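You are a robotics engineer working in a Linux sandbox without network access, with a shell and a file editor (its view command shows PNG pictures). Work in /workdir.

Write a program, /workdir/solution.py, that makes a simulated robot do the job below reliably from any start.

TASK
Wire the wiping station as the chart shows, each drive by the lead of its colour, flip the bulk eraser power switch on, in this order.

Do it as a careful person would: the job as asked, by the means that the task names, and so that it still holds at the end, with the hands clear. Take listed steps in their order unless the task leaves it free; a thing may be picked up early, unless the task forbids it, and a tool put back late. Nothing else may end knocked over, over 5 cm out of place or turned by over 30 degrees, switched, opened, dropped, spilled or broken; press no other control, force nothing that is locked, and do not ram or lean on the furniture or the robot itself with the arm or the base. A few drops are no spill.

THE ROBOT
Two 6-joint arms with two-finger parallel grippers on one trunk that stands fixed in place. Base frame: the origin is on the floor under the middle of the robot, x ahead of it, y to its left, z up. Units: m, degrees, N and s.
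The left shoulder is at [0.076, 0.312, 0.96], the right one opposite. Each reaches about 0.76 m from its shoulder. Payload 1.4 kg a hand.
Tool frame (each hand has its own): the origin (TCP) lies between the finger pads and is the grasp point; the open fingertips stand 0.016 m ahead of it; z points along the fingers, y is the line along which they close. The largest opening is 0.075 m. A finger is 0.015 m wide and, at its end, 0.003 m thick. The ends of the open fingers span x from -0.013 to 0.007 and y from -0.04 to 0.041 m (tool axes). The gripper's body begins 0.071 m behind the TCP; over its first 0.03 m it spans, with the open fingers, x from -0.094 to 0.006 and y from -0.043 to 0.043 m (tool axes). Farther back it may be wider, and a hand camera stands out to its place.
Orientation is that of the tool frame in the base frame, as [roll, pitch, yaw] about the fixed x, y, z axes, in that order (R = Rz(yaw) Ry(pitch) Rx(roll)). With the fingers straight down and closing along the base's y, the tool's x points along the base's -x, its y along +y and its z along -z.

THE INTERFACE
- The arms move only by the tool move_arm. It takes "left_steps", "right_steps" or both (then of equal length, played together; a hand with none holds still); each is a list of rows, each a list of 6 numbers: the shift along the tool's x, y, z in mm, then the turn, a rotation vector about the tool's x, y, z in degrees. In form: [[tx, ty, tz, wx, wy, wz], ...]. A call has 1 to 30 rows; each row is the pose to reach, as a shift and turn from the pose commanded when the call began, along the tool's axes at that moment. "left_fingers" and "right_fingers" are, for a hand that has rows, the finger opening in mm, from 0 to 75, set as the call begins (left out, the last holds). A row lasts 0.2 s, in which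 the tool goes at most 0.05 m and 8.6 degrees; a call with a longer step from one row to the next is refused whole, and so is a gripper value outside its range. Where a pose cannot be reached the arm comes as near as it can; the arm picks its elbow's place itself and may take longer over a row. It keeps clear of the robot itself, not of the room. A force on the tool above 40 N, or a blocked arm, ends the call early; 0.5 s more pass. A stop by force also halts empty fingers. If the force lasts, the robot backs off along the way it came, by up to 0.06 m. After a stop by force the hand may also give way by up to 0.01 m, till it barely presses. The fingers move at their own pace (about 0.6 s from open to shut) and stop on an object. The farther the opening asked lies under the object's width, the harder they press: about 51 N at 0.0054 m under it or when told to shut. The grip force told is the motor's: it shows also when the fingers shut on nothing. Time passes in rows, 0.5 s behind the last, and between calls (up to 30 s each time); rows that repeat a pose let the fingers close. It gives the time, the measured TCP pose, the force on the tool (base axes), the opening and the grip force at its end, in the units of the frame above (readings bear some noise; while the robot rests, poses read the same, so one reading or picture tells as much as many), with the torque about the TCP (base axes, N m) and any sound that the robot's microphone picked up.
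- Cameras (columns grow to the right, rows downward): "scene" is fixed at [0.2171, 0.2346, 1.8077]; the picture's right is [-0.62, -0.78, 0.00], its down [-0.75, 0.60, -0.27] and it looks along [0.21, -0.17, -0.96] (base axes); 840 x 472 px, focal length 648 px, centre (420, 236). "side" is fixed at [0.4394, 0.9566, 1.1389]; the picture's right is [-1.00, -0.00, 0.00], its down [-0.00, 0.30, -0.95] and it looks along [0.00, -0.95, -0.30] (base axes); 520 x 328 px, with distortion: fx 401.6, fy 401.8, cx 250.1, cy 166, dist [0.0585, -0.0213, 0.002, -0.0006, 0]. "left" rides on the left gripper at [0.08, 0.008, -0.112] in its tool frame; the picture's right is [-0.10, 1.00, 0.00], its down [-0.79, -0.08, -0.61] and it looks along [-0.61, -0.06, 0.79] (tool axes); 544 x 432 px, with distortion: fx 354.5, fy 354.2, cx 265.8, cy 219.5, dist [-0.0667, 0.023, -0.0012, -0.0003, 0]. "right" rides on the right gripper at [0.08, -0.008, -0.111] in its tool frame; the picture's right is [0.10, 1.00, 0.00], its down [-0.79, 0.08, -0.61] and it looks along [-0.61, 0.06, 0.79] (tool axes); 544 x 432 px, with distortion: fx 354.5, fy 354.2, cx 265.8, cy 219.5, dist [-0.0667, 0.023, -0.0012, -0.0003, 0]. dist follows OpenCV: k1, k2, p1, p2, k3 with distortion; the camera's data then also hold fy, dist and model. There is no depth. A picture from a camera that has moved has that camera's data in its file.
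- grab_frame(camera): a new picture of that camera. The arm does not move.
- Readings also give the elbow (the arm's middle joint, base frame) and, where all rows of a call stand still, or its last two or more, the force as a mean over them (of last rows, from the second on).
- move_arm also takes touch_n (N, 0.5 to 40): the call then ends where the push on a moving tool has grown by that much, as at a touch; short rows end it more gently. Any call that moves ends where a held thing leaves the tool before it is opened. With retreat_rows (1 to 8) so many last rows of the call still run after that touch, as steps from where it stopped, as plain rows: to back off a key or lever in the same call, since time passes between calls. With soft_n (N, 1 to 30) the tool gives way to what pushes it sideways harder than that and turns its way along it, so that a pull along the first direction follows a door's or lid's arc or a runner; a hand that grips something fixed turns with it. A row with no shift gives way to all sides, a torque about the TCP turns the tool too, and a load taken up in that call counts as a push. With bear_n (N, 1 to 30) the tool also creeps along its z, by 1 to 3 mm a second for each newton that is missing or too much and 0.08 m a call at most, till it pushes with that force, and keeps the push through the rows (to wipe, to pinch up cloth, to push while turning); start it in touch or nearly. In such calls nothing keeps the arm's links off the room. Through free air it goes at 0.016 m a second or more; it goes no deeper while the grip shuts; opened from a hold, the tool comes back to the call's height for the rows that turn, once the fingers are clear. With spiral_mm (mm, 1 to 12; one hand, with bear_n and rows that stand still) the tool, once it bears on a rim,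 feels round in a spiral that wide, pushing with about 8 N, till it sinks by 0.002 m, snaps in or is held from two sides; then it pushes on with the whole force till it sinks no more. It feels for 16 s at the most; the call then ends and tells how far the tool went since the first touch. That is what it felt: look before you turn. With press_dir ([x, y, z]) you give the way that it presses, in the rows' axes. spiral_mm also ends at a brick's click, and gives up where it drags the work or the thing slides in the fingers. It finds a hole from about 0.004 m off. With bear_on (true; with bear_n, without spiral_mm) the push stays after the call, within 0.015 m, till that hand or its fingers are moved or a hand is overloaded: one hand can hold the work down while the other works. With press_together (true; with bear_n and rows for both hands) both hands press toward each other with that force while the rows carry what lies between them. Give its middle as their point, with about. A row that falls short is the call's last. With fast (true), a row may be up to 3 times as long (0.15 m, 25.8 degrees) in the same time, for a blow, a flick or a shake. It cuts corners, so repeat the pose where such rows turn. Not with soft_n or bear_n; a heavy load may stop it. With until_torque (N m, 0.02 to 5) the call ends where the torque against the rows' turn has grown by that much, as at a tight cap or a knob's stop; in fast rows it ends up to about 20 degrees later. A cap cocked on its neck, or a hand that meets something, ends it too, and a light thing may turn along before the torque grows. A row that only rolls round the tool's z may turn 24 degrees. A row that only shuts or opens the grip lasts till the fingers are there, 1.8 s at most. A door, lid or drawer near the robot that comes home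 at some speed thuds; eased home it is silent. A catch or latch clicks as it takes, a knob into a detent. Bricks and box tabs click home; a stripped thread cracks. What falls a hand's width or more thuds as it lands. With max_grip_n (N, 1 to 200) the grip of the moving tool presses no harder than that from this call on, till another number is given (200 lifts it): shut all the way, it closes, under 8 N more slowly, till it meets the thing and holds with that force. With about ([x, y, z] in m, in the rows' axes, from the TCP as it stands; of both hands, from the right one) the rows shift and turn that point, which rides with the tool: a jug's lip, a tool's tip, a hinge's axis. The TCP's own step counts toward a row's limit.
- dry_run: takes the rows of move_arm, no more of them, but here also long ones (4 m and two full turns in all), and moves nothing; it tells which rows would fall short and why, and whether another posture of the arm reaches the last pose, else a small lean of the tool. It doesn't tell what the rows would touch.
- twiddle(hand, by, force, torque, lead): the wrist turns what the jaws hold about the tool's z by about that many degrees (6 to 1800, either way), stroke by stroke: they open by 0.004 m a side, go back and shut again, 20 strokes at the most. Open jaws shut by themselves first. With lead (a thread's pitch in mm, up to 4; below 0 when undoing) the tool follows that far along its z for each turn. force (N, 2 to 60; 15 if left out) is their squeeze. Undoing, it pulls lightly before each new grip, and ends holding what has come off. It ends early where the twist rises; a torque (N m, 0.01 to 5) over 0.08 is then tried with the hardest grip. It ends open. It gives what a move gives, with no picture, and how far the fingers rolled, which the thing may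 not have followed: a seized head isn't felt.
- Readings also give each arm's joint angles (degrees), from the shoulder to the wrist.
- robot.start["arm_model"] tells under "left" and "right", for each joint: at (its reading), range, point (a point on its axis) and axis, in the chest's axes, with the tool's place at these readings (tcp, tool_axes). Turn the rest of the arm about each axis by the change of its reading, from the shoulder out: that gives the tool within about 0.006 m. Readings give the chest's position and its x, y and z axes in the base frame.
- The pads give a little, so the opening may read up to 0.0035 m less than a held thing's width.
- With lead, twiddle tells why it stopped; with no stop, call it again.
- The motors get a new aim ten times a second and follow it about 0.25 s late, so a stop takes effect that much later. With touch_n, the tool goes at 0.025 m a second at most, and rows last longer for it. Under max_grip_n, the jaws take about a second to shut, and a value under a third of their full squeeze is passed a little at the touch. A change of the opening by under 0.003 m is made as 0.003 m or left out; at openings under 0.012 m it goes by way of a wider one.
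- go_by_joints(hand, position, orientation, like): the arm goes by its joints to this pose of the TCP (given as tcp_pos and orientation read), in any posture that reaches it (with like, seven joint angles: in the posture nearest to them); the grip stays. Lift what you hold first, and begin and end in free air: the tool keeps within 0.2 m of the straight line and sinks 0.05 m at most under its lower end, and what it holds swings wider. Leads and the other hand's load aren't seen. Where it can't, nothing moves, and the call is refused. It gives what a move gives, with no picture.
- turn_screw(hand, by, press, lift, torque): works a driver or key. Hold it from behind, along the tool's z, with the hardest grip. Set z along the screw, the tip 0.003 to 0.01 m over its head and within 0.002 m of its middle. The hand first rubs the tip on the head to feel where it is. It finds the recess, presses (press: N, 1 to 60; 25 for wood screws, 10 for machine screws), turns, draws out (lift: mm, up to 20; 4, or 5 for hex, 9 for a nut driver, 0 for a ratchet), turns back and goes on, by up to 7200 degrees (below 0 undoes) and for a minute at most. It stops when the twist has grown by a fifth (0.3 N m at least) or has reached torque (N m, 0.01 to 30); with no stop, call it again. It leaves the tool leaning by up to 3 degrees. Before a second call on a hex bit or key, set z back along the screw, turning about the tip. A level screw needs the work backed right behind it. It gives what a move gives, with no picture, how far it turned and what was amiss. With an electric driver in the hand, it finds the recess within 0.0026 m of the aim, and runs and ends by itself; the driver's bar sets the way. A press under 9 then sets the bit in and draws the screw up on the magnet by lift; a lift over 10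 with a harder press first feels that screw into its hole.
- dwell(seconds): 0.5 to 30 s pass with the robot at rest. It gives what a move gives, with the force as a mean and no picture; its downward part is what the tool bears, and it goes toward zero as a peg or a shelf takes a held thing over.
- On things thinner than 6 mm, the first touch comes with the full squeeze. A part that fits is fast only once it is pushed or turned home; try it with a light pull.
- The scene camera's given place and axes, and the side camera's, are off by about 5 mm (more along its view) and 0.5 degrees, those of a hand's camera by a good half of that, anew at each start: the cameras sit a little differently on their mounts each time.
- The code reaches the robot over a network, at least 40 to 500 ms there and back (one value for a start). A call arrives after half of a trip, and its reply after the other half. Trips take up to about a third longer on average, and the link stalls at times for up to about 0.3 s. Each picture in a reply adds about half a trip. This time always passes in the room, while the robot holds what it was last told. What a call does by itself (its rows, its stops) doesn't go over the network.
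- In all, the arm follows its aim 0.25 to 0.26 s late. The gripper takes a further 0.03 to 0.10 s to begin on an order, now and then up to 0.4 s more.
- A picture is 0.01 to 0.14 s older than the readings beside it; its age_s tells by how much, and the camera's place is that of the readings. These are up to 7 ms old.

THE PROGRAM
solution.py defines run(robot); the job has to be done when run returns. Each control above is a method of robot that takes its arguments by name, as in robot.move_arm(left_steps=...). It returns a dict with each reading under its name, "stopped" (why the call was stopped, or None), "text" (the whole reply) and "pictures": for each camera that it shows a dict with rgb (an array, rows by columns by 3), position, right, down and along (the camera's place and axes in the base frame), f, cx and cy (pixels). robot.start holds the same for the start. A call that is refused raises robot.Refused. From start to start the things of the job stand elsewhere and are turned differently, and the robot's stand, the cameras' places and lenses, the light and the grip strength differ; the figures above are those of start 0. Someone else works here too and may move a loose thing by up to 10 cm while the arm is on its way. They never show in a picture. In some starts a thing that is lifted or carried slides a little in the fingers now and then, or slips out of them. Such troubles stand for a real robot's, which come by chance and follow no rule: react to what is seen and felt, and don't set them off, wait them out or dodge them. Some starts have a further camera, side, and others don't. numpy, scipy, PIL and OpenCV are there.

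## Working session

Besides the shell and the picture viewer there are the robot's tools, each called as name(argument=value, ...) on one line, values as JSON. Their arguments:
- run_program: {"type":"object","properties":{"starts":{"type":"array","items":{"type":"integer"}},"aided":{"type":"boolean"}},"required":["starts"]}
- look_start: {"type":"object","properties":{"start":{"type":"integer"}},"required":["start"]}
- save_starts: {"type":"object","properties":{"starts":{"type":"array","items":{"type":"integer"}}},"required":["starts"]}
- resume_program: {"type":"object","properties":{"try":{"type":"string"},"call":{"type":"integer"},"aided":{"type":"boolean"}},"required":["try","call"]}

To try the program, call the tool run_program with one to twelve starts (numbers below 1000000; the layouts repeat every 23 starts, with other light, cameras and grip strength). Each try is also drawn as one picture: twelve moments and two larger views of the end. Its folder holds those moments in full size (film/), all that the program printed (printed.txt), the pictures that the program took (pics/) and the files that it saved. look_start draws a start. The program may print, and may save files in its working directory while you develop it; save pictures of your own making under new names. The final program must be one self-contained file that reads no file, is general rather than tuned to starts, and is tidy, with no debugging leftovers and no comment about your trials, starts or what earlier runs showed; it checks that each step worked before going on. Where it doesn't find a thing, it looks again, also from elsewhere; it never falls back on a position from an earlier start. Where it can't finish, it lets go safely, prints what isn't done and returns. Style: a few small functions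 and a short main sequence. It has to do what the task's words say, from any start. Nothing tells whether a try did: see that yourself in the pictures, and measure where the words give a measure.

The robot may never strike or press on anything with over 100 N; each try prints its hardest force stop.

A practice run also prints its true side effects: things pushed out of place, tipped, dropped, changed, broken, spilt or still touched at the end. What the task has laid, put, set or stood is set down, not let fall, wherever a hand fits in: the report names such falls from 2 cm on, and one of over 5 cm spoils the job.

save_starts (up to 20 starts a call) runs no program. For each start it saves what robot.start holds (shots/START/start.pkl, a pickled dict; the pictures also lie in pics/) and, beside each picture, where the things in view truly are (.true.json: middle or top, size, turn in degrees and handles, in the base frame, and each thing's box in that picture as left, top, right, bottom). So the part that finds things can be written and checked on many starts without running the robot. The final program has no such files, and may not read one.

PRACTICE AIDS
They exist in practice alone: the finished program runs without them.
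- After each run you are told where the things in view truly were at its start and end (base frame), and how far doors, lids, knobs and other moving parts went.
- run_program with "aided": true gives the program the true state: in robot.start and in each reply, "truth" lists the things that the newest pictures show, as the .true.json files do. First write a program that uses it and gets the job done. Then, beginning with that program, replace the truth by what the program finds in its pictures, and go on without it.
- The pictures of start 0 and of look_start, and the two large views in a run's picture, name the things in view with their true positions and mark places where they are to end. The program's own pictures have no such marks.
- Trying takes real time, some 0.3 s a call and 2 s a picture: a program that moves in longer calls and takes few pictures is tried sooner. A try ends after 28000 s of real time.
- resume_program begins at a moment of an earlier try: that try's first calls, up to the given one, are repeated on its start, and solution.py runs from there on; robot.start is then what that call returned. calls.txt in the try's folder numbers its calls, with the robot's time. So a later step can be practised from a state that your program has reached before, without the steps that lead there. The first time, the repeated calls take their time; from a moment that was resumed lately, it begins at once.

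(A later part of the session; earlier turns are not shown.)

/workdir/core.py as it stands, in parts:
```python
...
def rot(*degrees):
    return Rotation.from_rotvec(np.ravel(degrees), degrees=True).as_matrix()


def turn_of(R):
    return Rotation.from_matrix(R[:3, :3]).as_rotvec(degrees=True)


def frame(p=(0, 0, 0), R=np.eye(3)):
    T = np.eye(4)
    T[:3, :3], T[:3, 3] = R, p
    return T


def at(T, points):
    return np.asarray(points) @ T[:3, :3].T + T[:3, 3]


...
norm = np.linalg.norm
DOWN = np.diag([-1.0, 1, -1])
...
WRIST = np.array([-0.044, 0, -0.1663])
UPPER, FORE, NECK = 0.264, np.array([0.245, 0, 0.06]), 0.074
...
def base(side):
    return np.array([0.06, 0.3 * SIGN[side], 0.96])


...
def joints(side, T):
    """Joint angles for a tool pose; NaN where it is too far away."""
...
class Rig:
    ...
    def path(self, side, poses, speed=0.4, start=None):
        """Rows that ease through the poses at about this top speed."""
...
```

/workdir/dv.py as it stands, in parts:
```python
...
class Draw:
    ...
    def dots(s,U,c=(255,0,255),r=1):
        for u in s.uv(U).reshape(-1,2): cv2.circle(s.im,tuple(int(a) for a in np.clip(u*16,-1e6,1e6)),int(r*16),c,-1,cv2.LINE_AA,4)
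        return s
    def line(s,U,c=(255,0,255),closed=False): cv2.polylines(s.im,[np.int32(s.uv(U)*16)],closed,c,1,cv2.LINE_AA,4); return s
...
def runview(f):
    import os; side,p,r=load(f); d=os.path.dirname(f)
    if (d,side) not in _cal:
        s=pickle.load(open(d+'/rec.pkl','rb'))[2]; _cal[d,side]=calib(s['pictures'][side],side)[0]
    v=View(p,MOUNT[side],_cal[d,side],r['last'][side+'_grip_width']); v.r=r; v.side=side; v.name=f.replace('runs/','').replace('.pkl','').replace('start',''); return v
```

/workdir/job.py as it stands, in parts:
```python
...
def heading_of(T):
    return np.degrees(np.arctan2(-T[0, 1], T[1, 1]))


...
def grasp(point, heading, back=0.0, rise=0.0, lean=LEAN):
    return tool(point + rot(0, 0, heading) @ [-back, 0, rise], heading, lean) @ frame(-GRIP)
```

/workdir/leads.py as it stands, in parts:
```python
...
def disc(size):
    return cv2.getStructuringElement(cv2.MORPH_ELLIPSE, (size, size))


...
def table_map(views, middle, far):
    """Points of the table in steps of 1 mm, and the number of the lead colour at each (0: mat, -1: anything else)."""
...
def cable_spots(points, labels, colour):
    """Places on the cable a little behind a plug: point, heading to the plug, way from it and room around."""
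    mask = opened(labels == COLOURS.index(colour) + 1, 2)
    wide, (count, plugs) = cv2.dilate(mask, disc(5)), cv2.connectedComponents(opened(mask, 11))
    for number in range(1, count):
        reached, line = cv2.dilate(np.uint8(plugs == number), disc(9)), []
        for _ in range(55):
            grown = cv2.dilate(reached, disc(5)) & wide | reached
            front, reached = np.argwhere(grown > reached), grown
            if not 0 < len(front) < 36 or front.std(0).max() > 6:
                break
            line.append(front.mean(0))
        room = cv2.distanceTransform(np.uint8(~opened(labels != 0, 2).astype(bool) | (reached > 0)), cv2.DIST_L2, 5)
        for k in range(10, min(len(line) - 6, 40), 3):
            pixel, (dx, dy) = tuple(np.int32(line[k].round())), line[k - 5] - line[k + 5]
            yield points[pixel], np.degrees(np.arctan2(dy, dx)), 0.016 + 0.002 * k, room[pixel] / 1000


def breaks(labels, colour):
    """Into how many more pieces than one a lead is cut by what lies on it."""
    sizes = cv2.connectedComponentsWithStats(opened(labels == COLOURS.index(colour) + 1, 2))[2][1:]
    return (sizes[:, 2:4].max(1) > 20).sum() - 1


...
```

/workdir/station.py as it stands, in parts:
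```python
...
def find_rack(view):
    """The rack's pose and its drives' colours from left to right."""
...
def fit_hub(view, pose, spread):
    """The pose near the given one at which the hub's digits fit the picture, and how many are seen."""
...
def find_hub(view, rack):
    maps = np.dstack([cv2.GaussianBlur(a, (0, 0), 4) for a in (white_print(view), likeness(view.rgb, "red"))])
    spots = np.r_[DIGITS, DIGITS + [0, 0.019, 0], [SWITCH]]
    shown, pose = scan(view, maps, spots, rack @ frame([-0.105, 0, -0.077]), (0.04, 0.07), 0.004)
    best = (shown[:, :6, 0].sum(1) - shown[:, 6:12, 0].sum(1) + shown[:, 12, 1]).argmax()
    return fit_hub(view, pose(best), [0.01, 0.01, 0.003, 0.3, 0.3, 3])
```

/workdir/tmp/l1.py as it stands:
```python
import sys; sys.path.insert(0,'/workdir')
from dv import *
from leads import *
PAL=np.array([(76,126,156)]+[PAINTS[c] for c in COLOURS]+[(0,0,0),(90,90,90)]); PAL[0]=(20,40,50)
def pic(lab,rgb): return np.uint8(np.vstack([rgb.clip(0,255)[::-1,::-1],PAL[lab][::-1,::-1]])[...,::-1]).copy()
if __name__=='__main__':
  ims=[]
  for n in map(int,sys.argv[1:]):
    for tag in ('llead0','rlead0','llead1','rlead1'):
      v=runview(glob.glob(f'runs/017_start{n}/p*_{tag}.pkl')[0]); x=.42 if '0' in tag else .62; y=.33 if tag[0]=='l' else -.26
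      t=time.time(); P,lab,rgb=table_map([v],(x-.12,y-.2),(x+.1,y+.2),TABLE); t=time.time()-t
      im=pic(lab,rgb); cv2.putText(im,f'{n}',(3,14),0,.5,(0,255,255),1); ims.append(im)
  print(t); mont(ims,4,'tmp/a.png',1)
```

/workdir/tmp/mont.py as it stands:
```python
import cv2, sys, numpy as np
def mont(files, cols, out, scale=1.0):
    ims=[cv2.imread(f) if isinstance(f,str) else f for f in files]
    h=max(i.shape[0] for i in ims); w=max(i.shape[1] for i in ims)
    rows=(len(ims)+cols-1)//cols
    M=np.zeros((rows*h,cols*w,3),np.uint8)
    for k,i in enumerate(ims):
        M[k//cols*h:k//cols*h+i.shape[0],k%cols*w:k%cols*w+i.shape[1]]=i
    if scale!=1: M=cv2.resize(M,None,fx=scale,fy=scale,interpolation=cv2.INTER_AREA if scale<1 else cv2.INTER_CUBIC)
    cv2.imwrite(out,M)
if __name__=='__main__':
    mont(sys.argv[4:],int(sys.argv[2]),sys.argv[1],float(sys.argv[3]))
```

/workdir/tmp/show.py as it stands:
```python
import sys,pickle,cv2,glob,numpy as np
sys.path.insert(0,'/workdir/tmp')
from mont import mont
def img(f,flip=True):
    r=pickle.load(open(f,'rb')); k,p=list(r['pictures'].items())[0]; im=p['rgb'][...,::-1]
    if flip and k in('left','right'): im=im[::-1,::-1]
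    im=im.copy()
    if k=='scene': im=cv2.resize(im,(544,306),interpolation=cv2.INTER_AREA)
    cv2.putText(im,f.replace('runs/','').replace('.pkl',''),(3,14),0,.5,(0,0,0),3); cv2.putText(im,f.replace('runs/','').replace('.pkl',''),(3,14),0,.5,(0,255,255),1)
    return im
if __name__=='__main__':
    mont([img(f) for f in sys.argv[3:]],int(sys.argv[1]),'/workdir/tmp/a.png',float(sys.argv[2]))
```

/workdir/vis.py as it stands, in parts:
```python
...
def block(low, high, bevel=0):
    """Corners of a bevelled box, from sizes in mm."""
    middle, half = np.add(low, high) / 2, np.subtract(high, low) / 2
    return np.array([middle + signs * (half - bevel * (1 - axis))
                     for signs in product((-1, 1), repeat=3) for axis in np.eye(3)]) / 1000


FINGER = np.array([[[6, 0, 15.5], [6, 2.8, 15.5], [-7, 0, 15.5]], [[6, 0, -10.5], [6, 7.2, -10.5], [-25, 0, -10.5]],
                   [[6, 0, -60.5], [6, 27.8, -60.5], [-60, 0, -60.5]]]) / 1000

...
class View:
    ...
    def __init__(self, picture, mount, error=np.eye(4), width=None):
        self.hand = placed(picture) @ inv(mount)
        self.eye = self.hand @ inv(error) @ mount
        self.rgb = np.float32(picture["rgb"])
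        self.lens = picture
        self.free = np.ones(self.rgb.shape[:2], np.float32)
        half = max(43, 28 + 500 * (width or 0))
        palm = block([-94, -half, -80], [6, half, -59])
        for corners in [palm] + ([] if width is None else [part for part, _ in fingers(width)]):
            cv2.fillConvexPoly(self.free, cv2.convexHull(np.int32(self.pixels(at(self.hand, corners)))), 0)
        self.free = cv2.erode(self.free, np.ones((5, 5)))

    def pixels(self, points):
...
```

```bash
cd /workdir; grep -v '^  #' runs/018_start2/log.txt; echo; cut -c1-170 runs/018_start3/log.txt | head -32;  grep -v '^  #' runs/018_start3/log.txt | tail -19; python3 tmp/show.py 4 0.8 runs/018_start2/p*.pkl runs/018_start3/p*_r{survey,overA,overB,hover,down}.pkl
```

```text
survey left [0.5868 0.0343 0.8587] [-3.5712 -2.8298 -4.6738] ['red', 'yellow', 'green', 'blue', 'white', 'orange'] 0.9531788840404167 [0.4883 0.0324 0.7778] [-3.7213 -2.6282  1.5152] 6
plan green [0.519  0.314  0.7648] 0.048 0.04533799 (np.float64(0.040000000000000036), np.float64(-63.43494882292198), 0)

  #1 go_b t=0.9 (2s) l:[0.2418, 0.4875, 1.0028] w=0.075 F=[-0.2, -0.6, -1.0]  
  #2 go_b t=1.9 (5s) r:[0.254, -0.0963, 1.0031] w=0.075 F=[0.2, 0.1, -1.5]  
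  #3 move t=3.6 (9s) l:[0.2897, 0.2793, 1.0366] w=0.075 F=[1.6, 1.4, 0.9] r:[0.2892, -0.28, 1.037] w=0.075 F=[1.5, 0.4, 1.3]  
  #4 move t=5.7 (14s) r:[0.3652, 0.043, 0.9699] w=0.075 F=[-4.6, -5.8, -4.4]  
survey right [0.5653 0.0679 0.8438] [ 1.4382  0.5158 -5.1708] ['red', 'yellow', 'green', 'blue', 'white', 'orange'] 1.0597330931862832 [0.4691 0.0745 0.7693] [1.4674 0.45
  #6 move t=8.3 (22s) r:[0.2985, -0.2794, 1.0402] w=0.075 F=[0.2, 1.2, 2.4]  
  #7 move t=10.9 (28s) r:[0.4881, -0.3298, 0.9298] w=0.0 F=[-6.8, -1.3, -1.8]  
  #9 move t=13.0 (34s) r:[0.489, -0.3308, 0.9321] w=0.075 F=[1.5, 0.1, 0.8]  
plan white [ 0.354  -0.226   0.7563] 0.048 0.028 (np.float64(0.040000000000000036), np.float64(97.1250163489018), 0)
  #11 move t=15.2 (40s) r:[0.3447, -0.235, 0.8351] w=0.075 F=[3.2, 0.7, -1.3]  
plan white [ 0.357  -0.22    0.7563] 0.048 0.03 (np.float64(0.15022703842524282), np.float64(95.71059313749964), 0) height 0.7403061241938736 off [-0.0159 -0.0192  0.0935
  #13 move t=17.3 (46s) r:[0.3581, -0.2228, 0.7913] w=0.0276 F=[0.2, -1.3, 1.4]  
  #14 move t=20.5 (54s) r:[0.3555, -0.2206, 0.776] w=0.0276 F=[-2.6, -1.0, 0.3]  
  #15 move t=21.9 (57s) r:[0.3601, -0.2189, 0.7627] w=0.0276 F=[-0.1, -0.1, 2.2]  
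  #16 move t=22.8 (60s) r:[0.3597, -0.2189, 0.7543] w=0.0276 F=[0.3, 0.8, 4.0]  
  #17 move t=23.7 (63s) r:[0.3601, -0.219, 0.7537] w=0.0277 F=[-1.6, -0.6, 11.3]  
plan white [ 0.356  -0.218   0.7537] 0.048 0.03 (np.float64(0.0740060480821585), np.float64(96.44759538848038), 0) height 0.7376797627962457 off [-0.0014  0.0041  0.016 ]
  #18 move t=24.8 (66s) r:[0.3555, -0.2184, 0.776] w=0.0276 F=[-0.5, -1.8, -1.4]  
  #19 move t=27.9 (71s) r:[0.3533, -0.2187, 0.7716] w=0.0276 F=[0.3, 1.0, -0.9]  
  #20 move t=29.1 (75s) r:[0.3579, -0.2165, 0.7606] w=0.0276 F=[-0.2, -0.7, 2.0]  
  #21 move t=30.0 (77s) r:[0.3592, -0.216, 0.7543] w=0.0276 F=[-1.5, 0.5, 6.5]  
  #22 move t=31.0 (79s) r:[0.3589, -0.2158, 0.7537] w=0.0277 F=[-2.2, 0.0, 14.0]  
plan white [ 0.356  -0.218   0.7537] 0.048 0.03 (np.float64(0.08500877276344576), np.float64(96.44759538848038), 0) height 0.7376803476471421 off [0.0019 0.0033 0.016 ]
  #23 move t=32.0 (82s) r:[0.3551, -0.2179, 0.7757] w=0.0276 F=[-0.9, 0.7, -1.7]  
  #24 move t=35.2 (89s) r:[0.3532, -0.2187, 0.7712] w=0.0276 F=[-0.9, -0.5, -0.9]  
  #25 move t=36.4 (93s) r:[0.3579, -0.2164, 0.7599] w=0.0276 F=[0.0, 0.9, 1.5]  
  #26 move t=37.3 (95s) r:[0.36, -0.2156, 0.7544] w=0.0276 F=[0.6, 1.1, 7.4]  
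  #27 move t=38.2 (98s) r:[0.3599, -0.2152, 0.7539] w=0.0277 F=[-2.4, 0.2, 12.3]  
  #28 move t=39.2 (100s) r:[0.3597, -0.2145, 0.7545] w=0.0276 F=[0.2, 1.1, 4.9]  
  #30 move t=40.7 (106s) r:[0.3566, -0.2152, 0.7545] w=0.0018 F=[0.6, 0.7, 3.0]  
  #31 move t=42.1 (116s) r:[0.3573, -0.215, 0.7959] w=0.0016 F=[-0.5, -0.5, -2.8]  
pinched 0.0016
plan white [ 0.356  -0.218   0.7537] 0.048 0.03 (np.float64(0.0740060480821585), np.float64(96.44759538848038), 0) height 0.7376797627962457 off [-0.0014  0.0041  0.016 ]
plan white [ 0.356  -0.218   0.7537] 0.048 0.03 (np.float64(0.08500877276344576), np.float64(96.44759538848038), 0) height 0.7376803476471421 off [0.0019 0.0033 0.016 ]
pinched 0.0016
  see c1L1 [0.3909 0.0233 0.8422] 118 1.09 0.75 truth ([0.398, 0.022, 0.846], -240.0, 3)
  see c1L2 [0.3941 0.0295 0.8434] 120 1.30 0.75 truth ([0.396, 0.028, 0.846], -237.0, 4)
heading -57.0 38.44638292552597
  see c1L2b [0.3939 0.0336 0.8426] 122 1.28 0.73 truth ([0.396, 0.029, 0.847], -236.0, 4)
  see c1L4 [0.396  0.0329 0.8416] 122 1.32 0.78 truth ([0.396, 0.03, 0.847], -236.0, 4)
  see c1L3 [0.3993 0.0346 0.842 ] 120 1.13 0.64 truth ([0.396, 0.03, 0.847], -236.0, 4)
  see c1L0 [0.3993 0.0333 0.8418] 120 0.83 0.43 truth ([0.396, 0.03, 0.847], -236.0, 4)
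CAUGHT 0.0159 [-11.7  -4.5  11.4]
  see c2L1 [0.423  0.0733 0.8837] 86 1.03 0.60 truth ([0.422, 0.066, 0.879], -270.0, 10)
  see c2L2 [0.4172 0.0723 0.8802] 91 0.95 0.74 truth ([0.414, 0.06, 0.877], 90.0, 10)
heading 90.0 46.54922432052268
  see c2L2b [0.4316 0.0532 0.8794] 75 1.06 0.68 truth ([0.428, 0.052, 0.875], 75.0, 8)
  see c2L4 [0.4204 0.043  0.8804] 85 0.99 0.68 truth ([0.417, 0.042, 0.876], 88.0, 8)
  see c2L3 [0.4213 0.0433 0.8826] 89 0.79 0.52 truth ([0.42, 0.042, 0.876], 88.0, 7)
  see c2L0 [0.4211 0.0427 0.8801] 90 0.68 0.54 truth ([0.42, 0.042, 0.876], 88.0, 7)
CAUGHT 0.0161 [-2.5  1.2 13.7]
```

View /workdir/tmp/a.png

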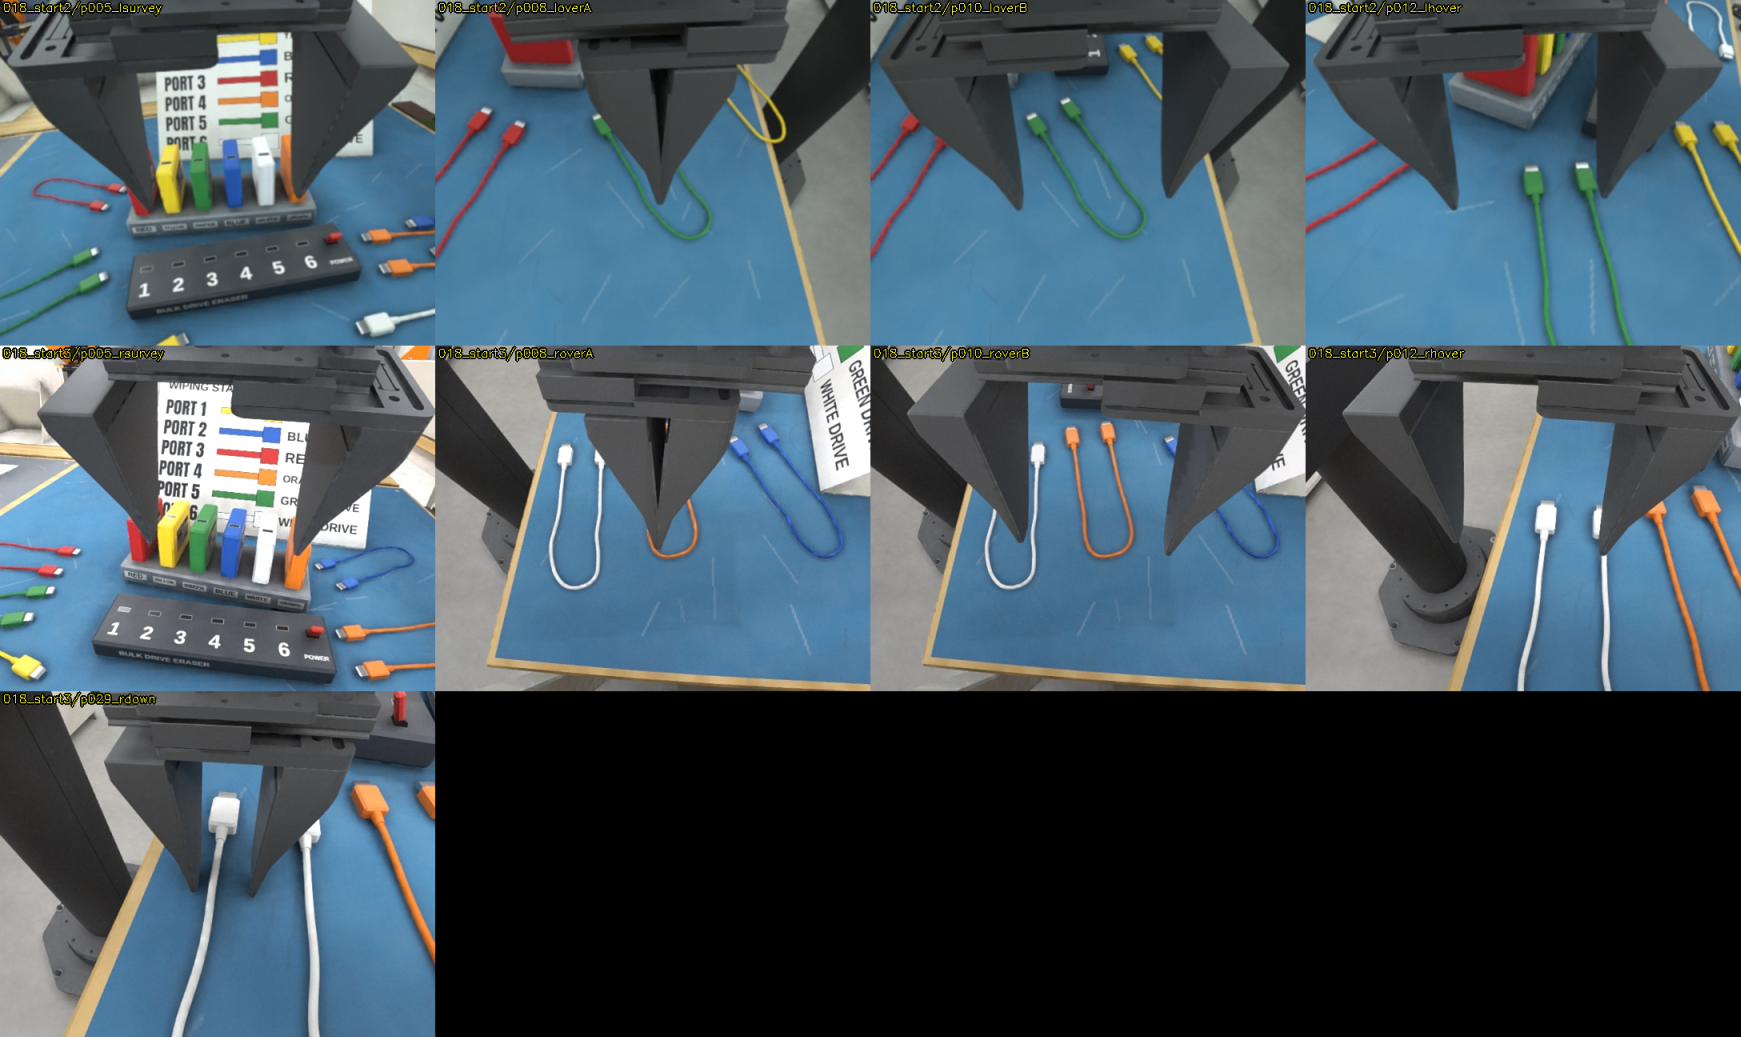

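```bash
cd /workdir && cat > tmp/l2.py <<'E'
import sys; sys.path.insert(0,'/workdir'); sys.path.insert(0,'/workdir/tmp')
from l1 import *
def show(vs,mid,far):
    P,lab=table_map(vs,mid,far); im=pic(lab,table_map.dbg); n=len(lab)
    for c in COLOURS:
        for p,h,w,r in cable_spots(P,lab,c):
            u=(p-P[0,0])*1000; cv2.circle(im,(int(n-1-u[1]),int(2*n-1-u[0])),2,(255,0,255),-1)
    cv2.putText(im,vs[0].name+str([int(breaks(lab,c)) for c in COLOURS]),(3,14),0,.45,(0,255,255),1)
    return im
if __name__=='__main__':
    g=lambda n,t:[runview(f) for f in sorted(glob.glob(f'runs/018_start{n}/p*{t}.pkl'))]
    mont([show(g(2,'over?'),[.52,.29,.752],.24),show(g(2,'hover'),[.52,.31,.752],.14),show(g(3,'over?'),[.52,-.21,.743],.24),show(g(3,'hover'),[.354,-.226,.743],.14)],4,'tmp/a.png',1)
E
python3 tmp/l2.py
```

```text
(no output)
```

View /workdir/tmp/a.png

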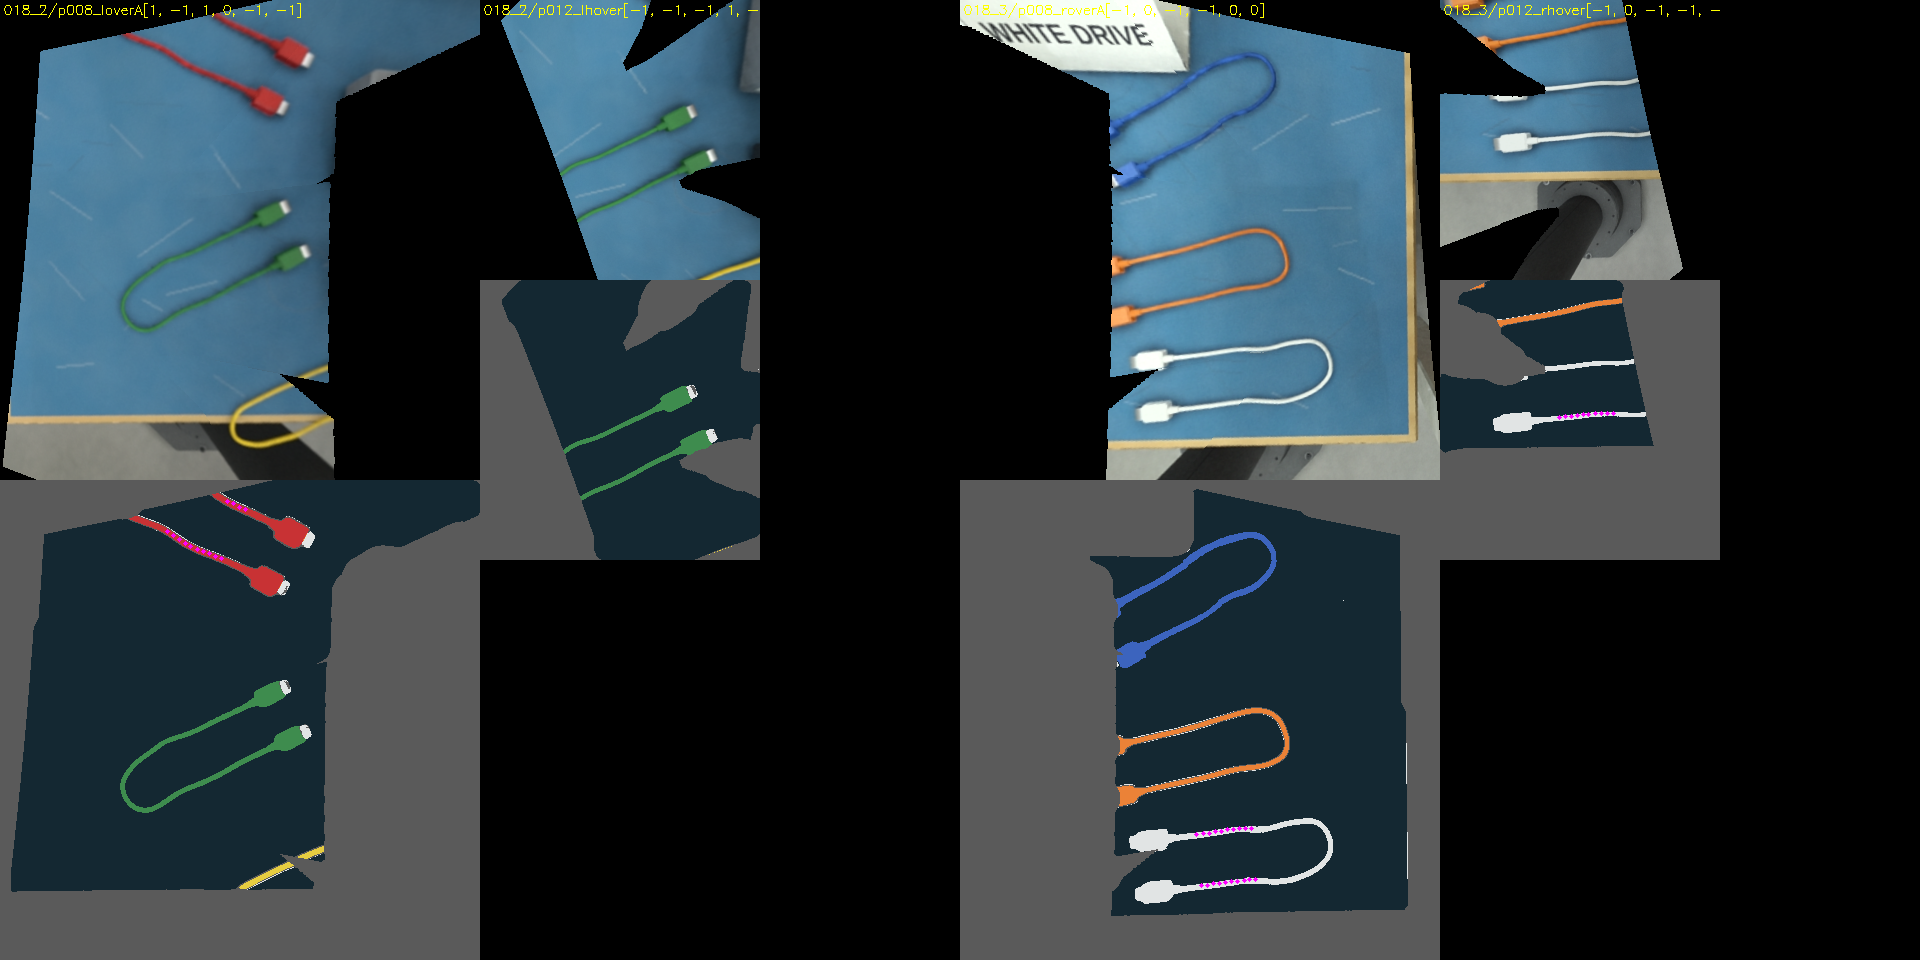

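```bash
cd /workdir && python3 - <<'E'
s=open('vis.py').read()
s=s.replace("palm = block([-94, -half, -80], [6, half, -59])","palm = block([-94, -half, -80], [6, half, -68])")
s=s.replace("[[6, 0, -60.5], [6, 27.8, -60.5], [-60, 0, -60.5]]]","[[6, 0, -60.5], [6, 27.8, -60.5], [-60, 0, -60.5]]]")
open('vis.py','w').write(s)
s=open('leads.py').read()
s=s.replace("""        reached, line = cv2.dilate(np.uint8(plugs == number), disc(9)), []""","""        reached, line = cv2.dilate(np.uint8(plugs == number), disc(17)), []""")
s=s.replace("""            if not 0 < len(front) < 36 or front.std(0).max() > 6:""","""            if not len(front) or len(line) > 2 and front.std(0).max() > 6:""")
s=s.replace("for k in range(10, min(len(line) - 6, 40), 3):","for k in range(8, min(len(line) - 6, 38), 3):").replace("0.016 + 0.002 * k","0.02 + 0.002 * k")
open('leads.py','w').write(s)
E
python3 - <<'E'
import sys; sys.path.insert(0,'/workdir')
from dv import *
ims=[]
for f in ['runs/018_start2/p008_loverA.pkl','runs/018_start2/p010_loverB.pkl','runs/018_start3/p008_roverA.pkl','runs/018_start3/p010_roverB.pkl','runs/018_start3/p029_rdown.pkl']+glob.glob('runs/018_start3/p*c2L0.pkl'):
    v=runview(f); d=Draw(v,1,.7)
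    for c in cv2.findContours(np.uint8(v.free),cv2.RETR_LIST,cv2.CHAIN_APPROX_SIMPLE)[0]: d.line(c[:,0],closed=True)
    ims.append(d.im)
mont(ims,3,'tmp/a.png',1)
E
```

```text
(no output)
```

View /workdir/tmp/a.png

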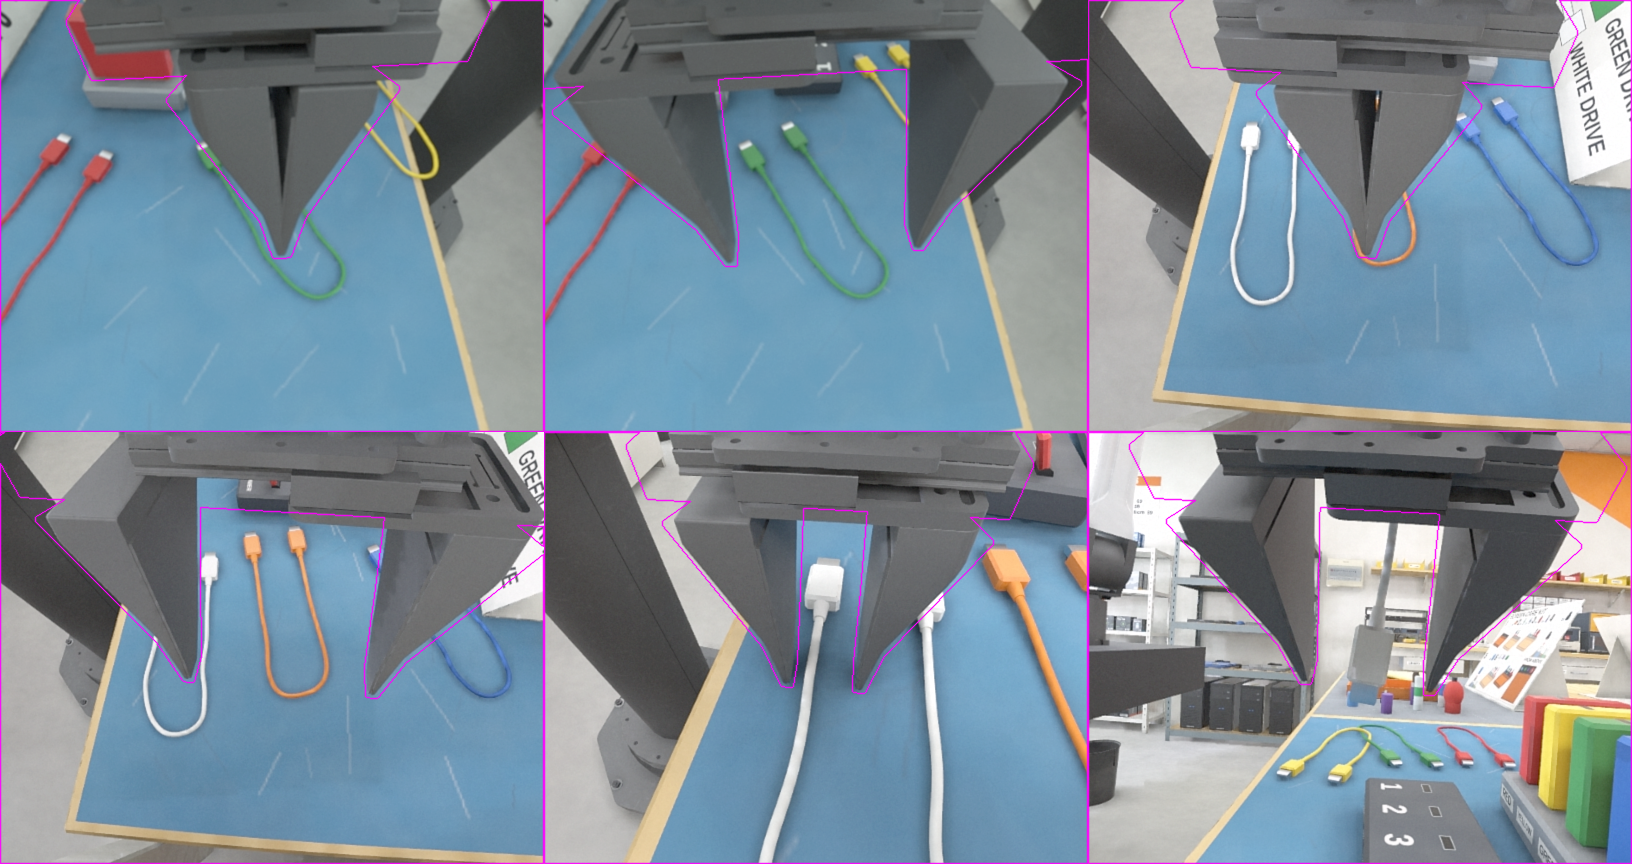

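```bash
cd /workdir && sed -i 's/\[6, half, -68\]/[6, half, -66]/' vis.py && cat > tmp/k2.py <<'E'
import sys; sys.path.insert(0,'/workdir')
from dv import *
from job import *
def reach(side,T):
    w=at(T,WRIST)-base(side); q=joints(side,T); neck=np.radians(Rotation.from_matrix(rot(0,0,-q[0])@T[:3,:3]@DOWN).as_euler('YXZ',degrees=True)[0])
    return (UPPER+norm(FORE)-np.hypot(np.hypot(*w[:2])-.02+NECK*np.sin(neck),w[2]+NECK*np.cos(neck)))*1000
port=dict(yellow=0,blue=1,red=2,orange=3,green=4,white=5)
for n in range(12):
    v=runview(glob.glob(f'runs/017_start{n}/p*_rS2.pkl')[0]); rack,order,q=find_rack(v); hub,k=find_hub(v,rack)
    s=f'{n} rack {rack[:2,3].round(3)} {heading_of(rack):.0f} hub {hub[:2,3].round(3)} {heading_of(hub):.0f} '
    for i,c in enumerate(order):
        D=grasp(at(rack,DRIVES[i])+[0,0,.03],heading_of(rack)); H=grasp(at(hub,PORTS[port[c]])+[0,0,.015],heading_of(hub))
        s+=f' {c[0]}:{min(reach("left",D),reach("right",H)):.0f}/{min(reach("right",D),reach("left",H)):.0f}'
    H=lambda l:grasp(at(hub,PORTS[0])+[0,0,.015],heading_of(hub),lean=l)
    print(s,' port1 by lean',[round(reach('right',H(l))) for l in (45,54,65,75)])
E
python3 tmp/k2.py
```

```text
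0 rack [0.59 0.06] 3 hub [0.488 0.049] -3  r:99/-35 y:33/-4 g:114/25 b:66/53 w:60/78 o:29/99  port1 by lean [12, 33, 55, 70]
1 rack [0.565 0.068] -2 hub [0.447 0.081] 7  r:118/-48 y:54/-12 g:143/23 b:86/57 w:98/88 o:71/117  port1 by lean [31, 54, 79, 95]
2 rack [0.593 0.051] -7 hub [0.492 0.058] -0  r:96/-66 y:31/-29 g:116/6 b:64/40 w:78/72 o:54/103  port1 by lean [9, 31, 54, 69]
3 rack [0.567 0.067] -5 hub [0.471 0.073] 1  r:97/-58 y:31/-20 g:145/16 b:65/51 w:104/84 o:79/115  port1 by lean [10, 31, 54, 70]
4 rack [0.585 0.052] 8 hub [0.476 0.056] -1  r:105/-10 y:38/18 g:109/45 b:72/69 w:47/89 o:13/107  port1 by lean [17, 38, 61, 76]
5 rack [0.575 0.05 ] 8 hub [0.467 0.058] 2  r:117/-2 y:53/27 g:118/54 b:85/78 w:55/100 o:20/118  port1 by lean [31, 53, 75, 89]
6 rack [0.582 0.051] 8 hub [0.466 0.053] 1  r:117/-7 y:52/22 g:111/48 b:81/72 w:49/93 o:14/111  port1 by lean [31, 52, 75, 89]
7 rack [0.553 0.068] 3 hub [0.453 0.078] 8  r:120/-27 y:59/7 g:144/39 b:90/70 w:91/98 o:61/124  port1 by lean [35, 59, 84, 101]
8 rack [0.58  0.079] 9 hub [0.479 0.08 ] 4  r:94/-28 y:31/1 g:121/28 b:63/52 w:60/74 o:27/93  port1 by lean [8, 31, 56, 72]
9 rack [0.594 0.059] 3 hub [0.47  0.083] 3  r:95/-40 y:30/-8 g:111/22 b:63/50 w:58/76 o:28/99  port1 by lean [8, 30, 54, 70]
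10 rack [0.575 0.07 ] 5 hub [0.471 0.082] 4  r:98/-28 y:34/3 g:131/33 b:67/61 w:74/85 o:42/107  port1 by lean [13, 34, 57, 71]
11 rack [0.566 0.042] 6 hub [0.451 0.058] 11  r:146/-1 y:90/29 g:119/57 b:89/83 w:57/106 o:23/126  port1 by lean [65, 90, 115, 129]
```

```bash
cd /workdir && cat > tmp/h1.py <<'E'
import sys; sys.path.insert(0,'/workdir')
from dv import *
from job import *
RIM=np.array([[-3.2,-7,0],[3.2,-7,0],[3.2,7,0],[-3.2,7,0]])/1000
ims=[]
for n in range(12):
  for h in 'lr':
    v=runview(glob.glob(f'runs/017_start{n}/p*_{h}S2.pkl')[0]); rack,order,q=find_rack(v); hub,k=find_hub(v,rack)
    w=runview(glob.glob(f'runs/017_start{n}/p*_{h}hub.pkl')[0])
    H,k2=find_hub(w,hub@frame([.105,0,.077]))
    print(n,h,k,k2,((H-hub)[:3,3]*1000).round(1),turn_of(inv(hub)@H).round(1),fit_hub.dbg[1].round(2),np.abs(fit_hub.dbg[2]).max().round(1))
    d=Draw(w,1.6,.7)
    for p in PORTS: d.dots(w.pixels(at(H,p+RIM)),r=1)
    d.dots(w.pixels(at(H,DIGITS)),(0,0,255),2)
    ims.append(d.im[420:640])
mont(ims[:12],2,'tmp/a.png',1)
E
python3 tmp/h1.py
```

```text
0 l 6 5 [-1.  -5.9 -1.6] [ 0.2 -0.   0.6] [0.07 0.11 0.14 0.14 0.14 0.12] 0.1
0 r 6 4 [-1.8  2.7 -1.8] [-0.3 -0.  -0.2] [0.   0.03 0.11 0.12 0.13 0.15] 0.6
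1 l 2 3 [ 8.  -0.9 -0.9] [ 0.  -0.  -1.5] [0.   0.03 0.13 0.13 0.15 0.13] 0.2
1 r 6 2 [ 6.  -4.   6.1] [-0.   0.  -0.7] [0.   0.   0.   0.13 0.11 0.13] 0.2
2 l 6 5 [ -6.3 -29.6  10. ] [-0.   0.  -0.5] [0.1  0.14 0.15 0.14 0.11 0.01] 1.8
2 r 6 4 [-3.8  3.5  2.7] [ 0.5  0.  -0.8] [0.   0.   0.11 0.11 0.12 0.14] 0.5
3 l 6 4 [ 4.3 -3.3 -2.5] [ 0.5 -0.  -0.2] [0.   0.11 0.13 0.14 0.14 0.13] 0.6
3 r 6 3 [-0.4  0.1  0.5] [0.  0.  1.4] [0.   0.   0.   0.12 0.13 0.15] 0.3
4 l 6 6 [ 2.9 -4.6 -1.8] [ 0.6 -0.   0.3] [0.1  0.12 0.13 0.13 0.15 0.13] 0.2
4 r 6 3 [ 2.3  2.6 -1.5] [ 0.  -0.   1.7] [0.   0.   0.12 0.12 0.14 0.15] 0.3
5 l 5 4 [-6.  -0.3  2.2] [0.1 0.  1. ] [0.05 0.11 0.12 0.13 0.14 0.09] 0.1
5 r 6 3 [ 5.1  6.7 -2.1] [-0. -0. -0.] [0.   0.   0.05 0.12 0.12 0.14] 0.2
6 l 6 5 [-4.7  1.3  1.9] [0.2 0.  0.6] [0.07 0.11 0.13 0.14 0.14 0.14] 0.2
6 r 6 3 [ 2.8  5.  -0.5] [ 0.  -0.  -0.6] [0.   0.   0.09 0.11 0.12 0.14] 0.3
7 l 3 3 [ 0.8 -5.   0.4] [-0.2  0.   0.2] [0.   0.03 0.11 0.13 0.13 0.13] 0.5
7 r 6 2 [-10.   -9.7   5.3] [-0.2  0.   1.2] [0.   0.   0.   0.11 0.12 0.15] 0.2
8 l 6 5 [  5.3 -12.   -2.6] [-1.6 -0.   0.5] [0.05 0.11 0.13 0.14 0.14 0.13] 0.8
8 r 6 3 [-8.4 -4.8  2.9] [-0.2  0.   0.7] [0.   0.   0.   0.11 0.13 0.15] 0.2
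9 l 5 5 [-3.6 -7.3  0.3] [-1.6 -0.   0.4] [0.   0.11 0.12 0.13 0.14 0.13] 0.7
9 r 6 3 [ 1.8 -0.4  3.5] [ 0.   0.  -0.4] [0.   0.   0.   0.12 0.1  0.14] 0.3
10 l 6 4 [ -1.6 -10.6  -3.5] [-0.4 -0.   1.5] [0.   0.07 0.11 0.14 0.15 0.13] 0.4
10 r 6 2 [-1.3  5.3 -3.3] [ 0.1 -0.   1.1] [0.   0.   0.   0.11 0.12 0.14] 0.2
11 l 2 2 [-0.4 -1.4 -1.1] [-0.  -0.  -0.5] [0.   0.   0.   0.05 0.14 0.12] 0.1
11 r 6 3 [-6.5  0.8  0.7] [-0.1  0.  -0.3] [0.   0.   0.   0.11 0.12 0.14] 0.4
```

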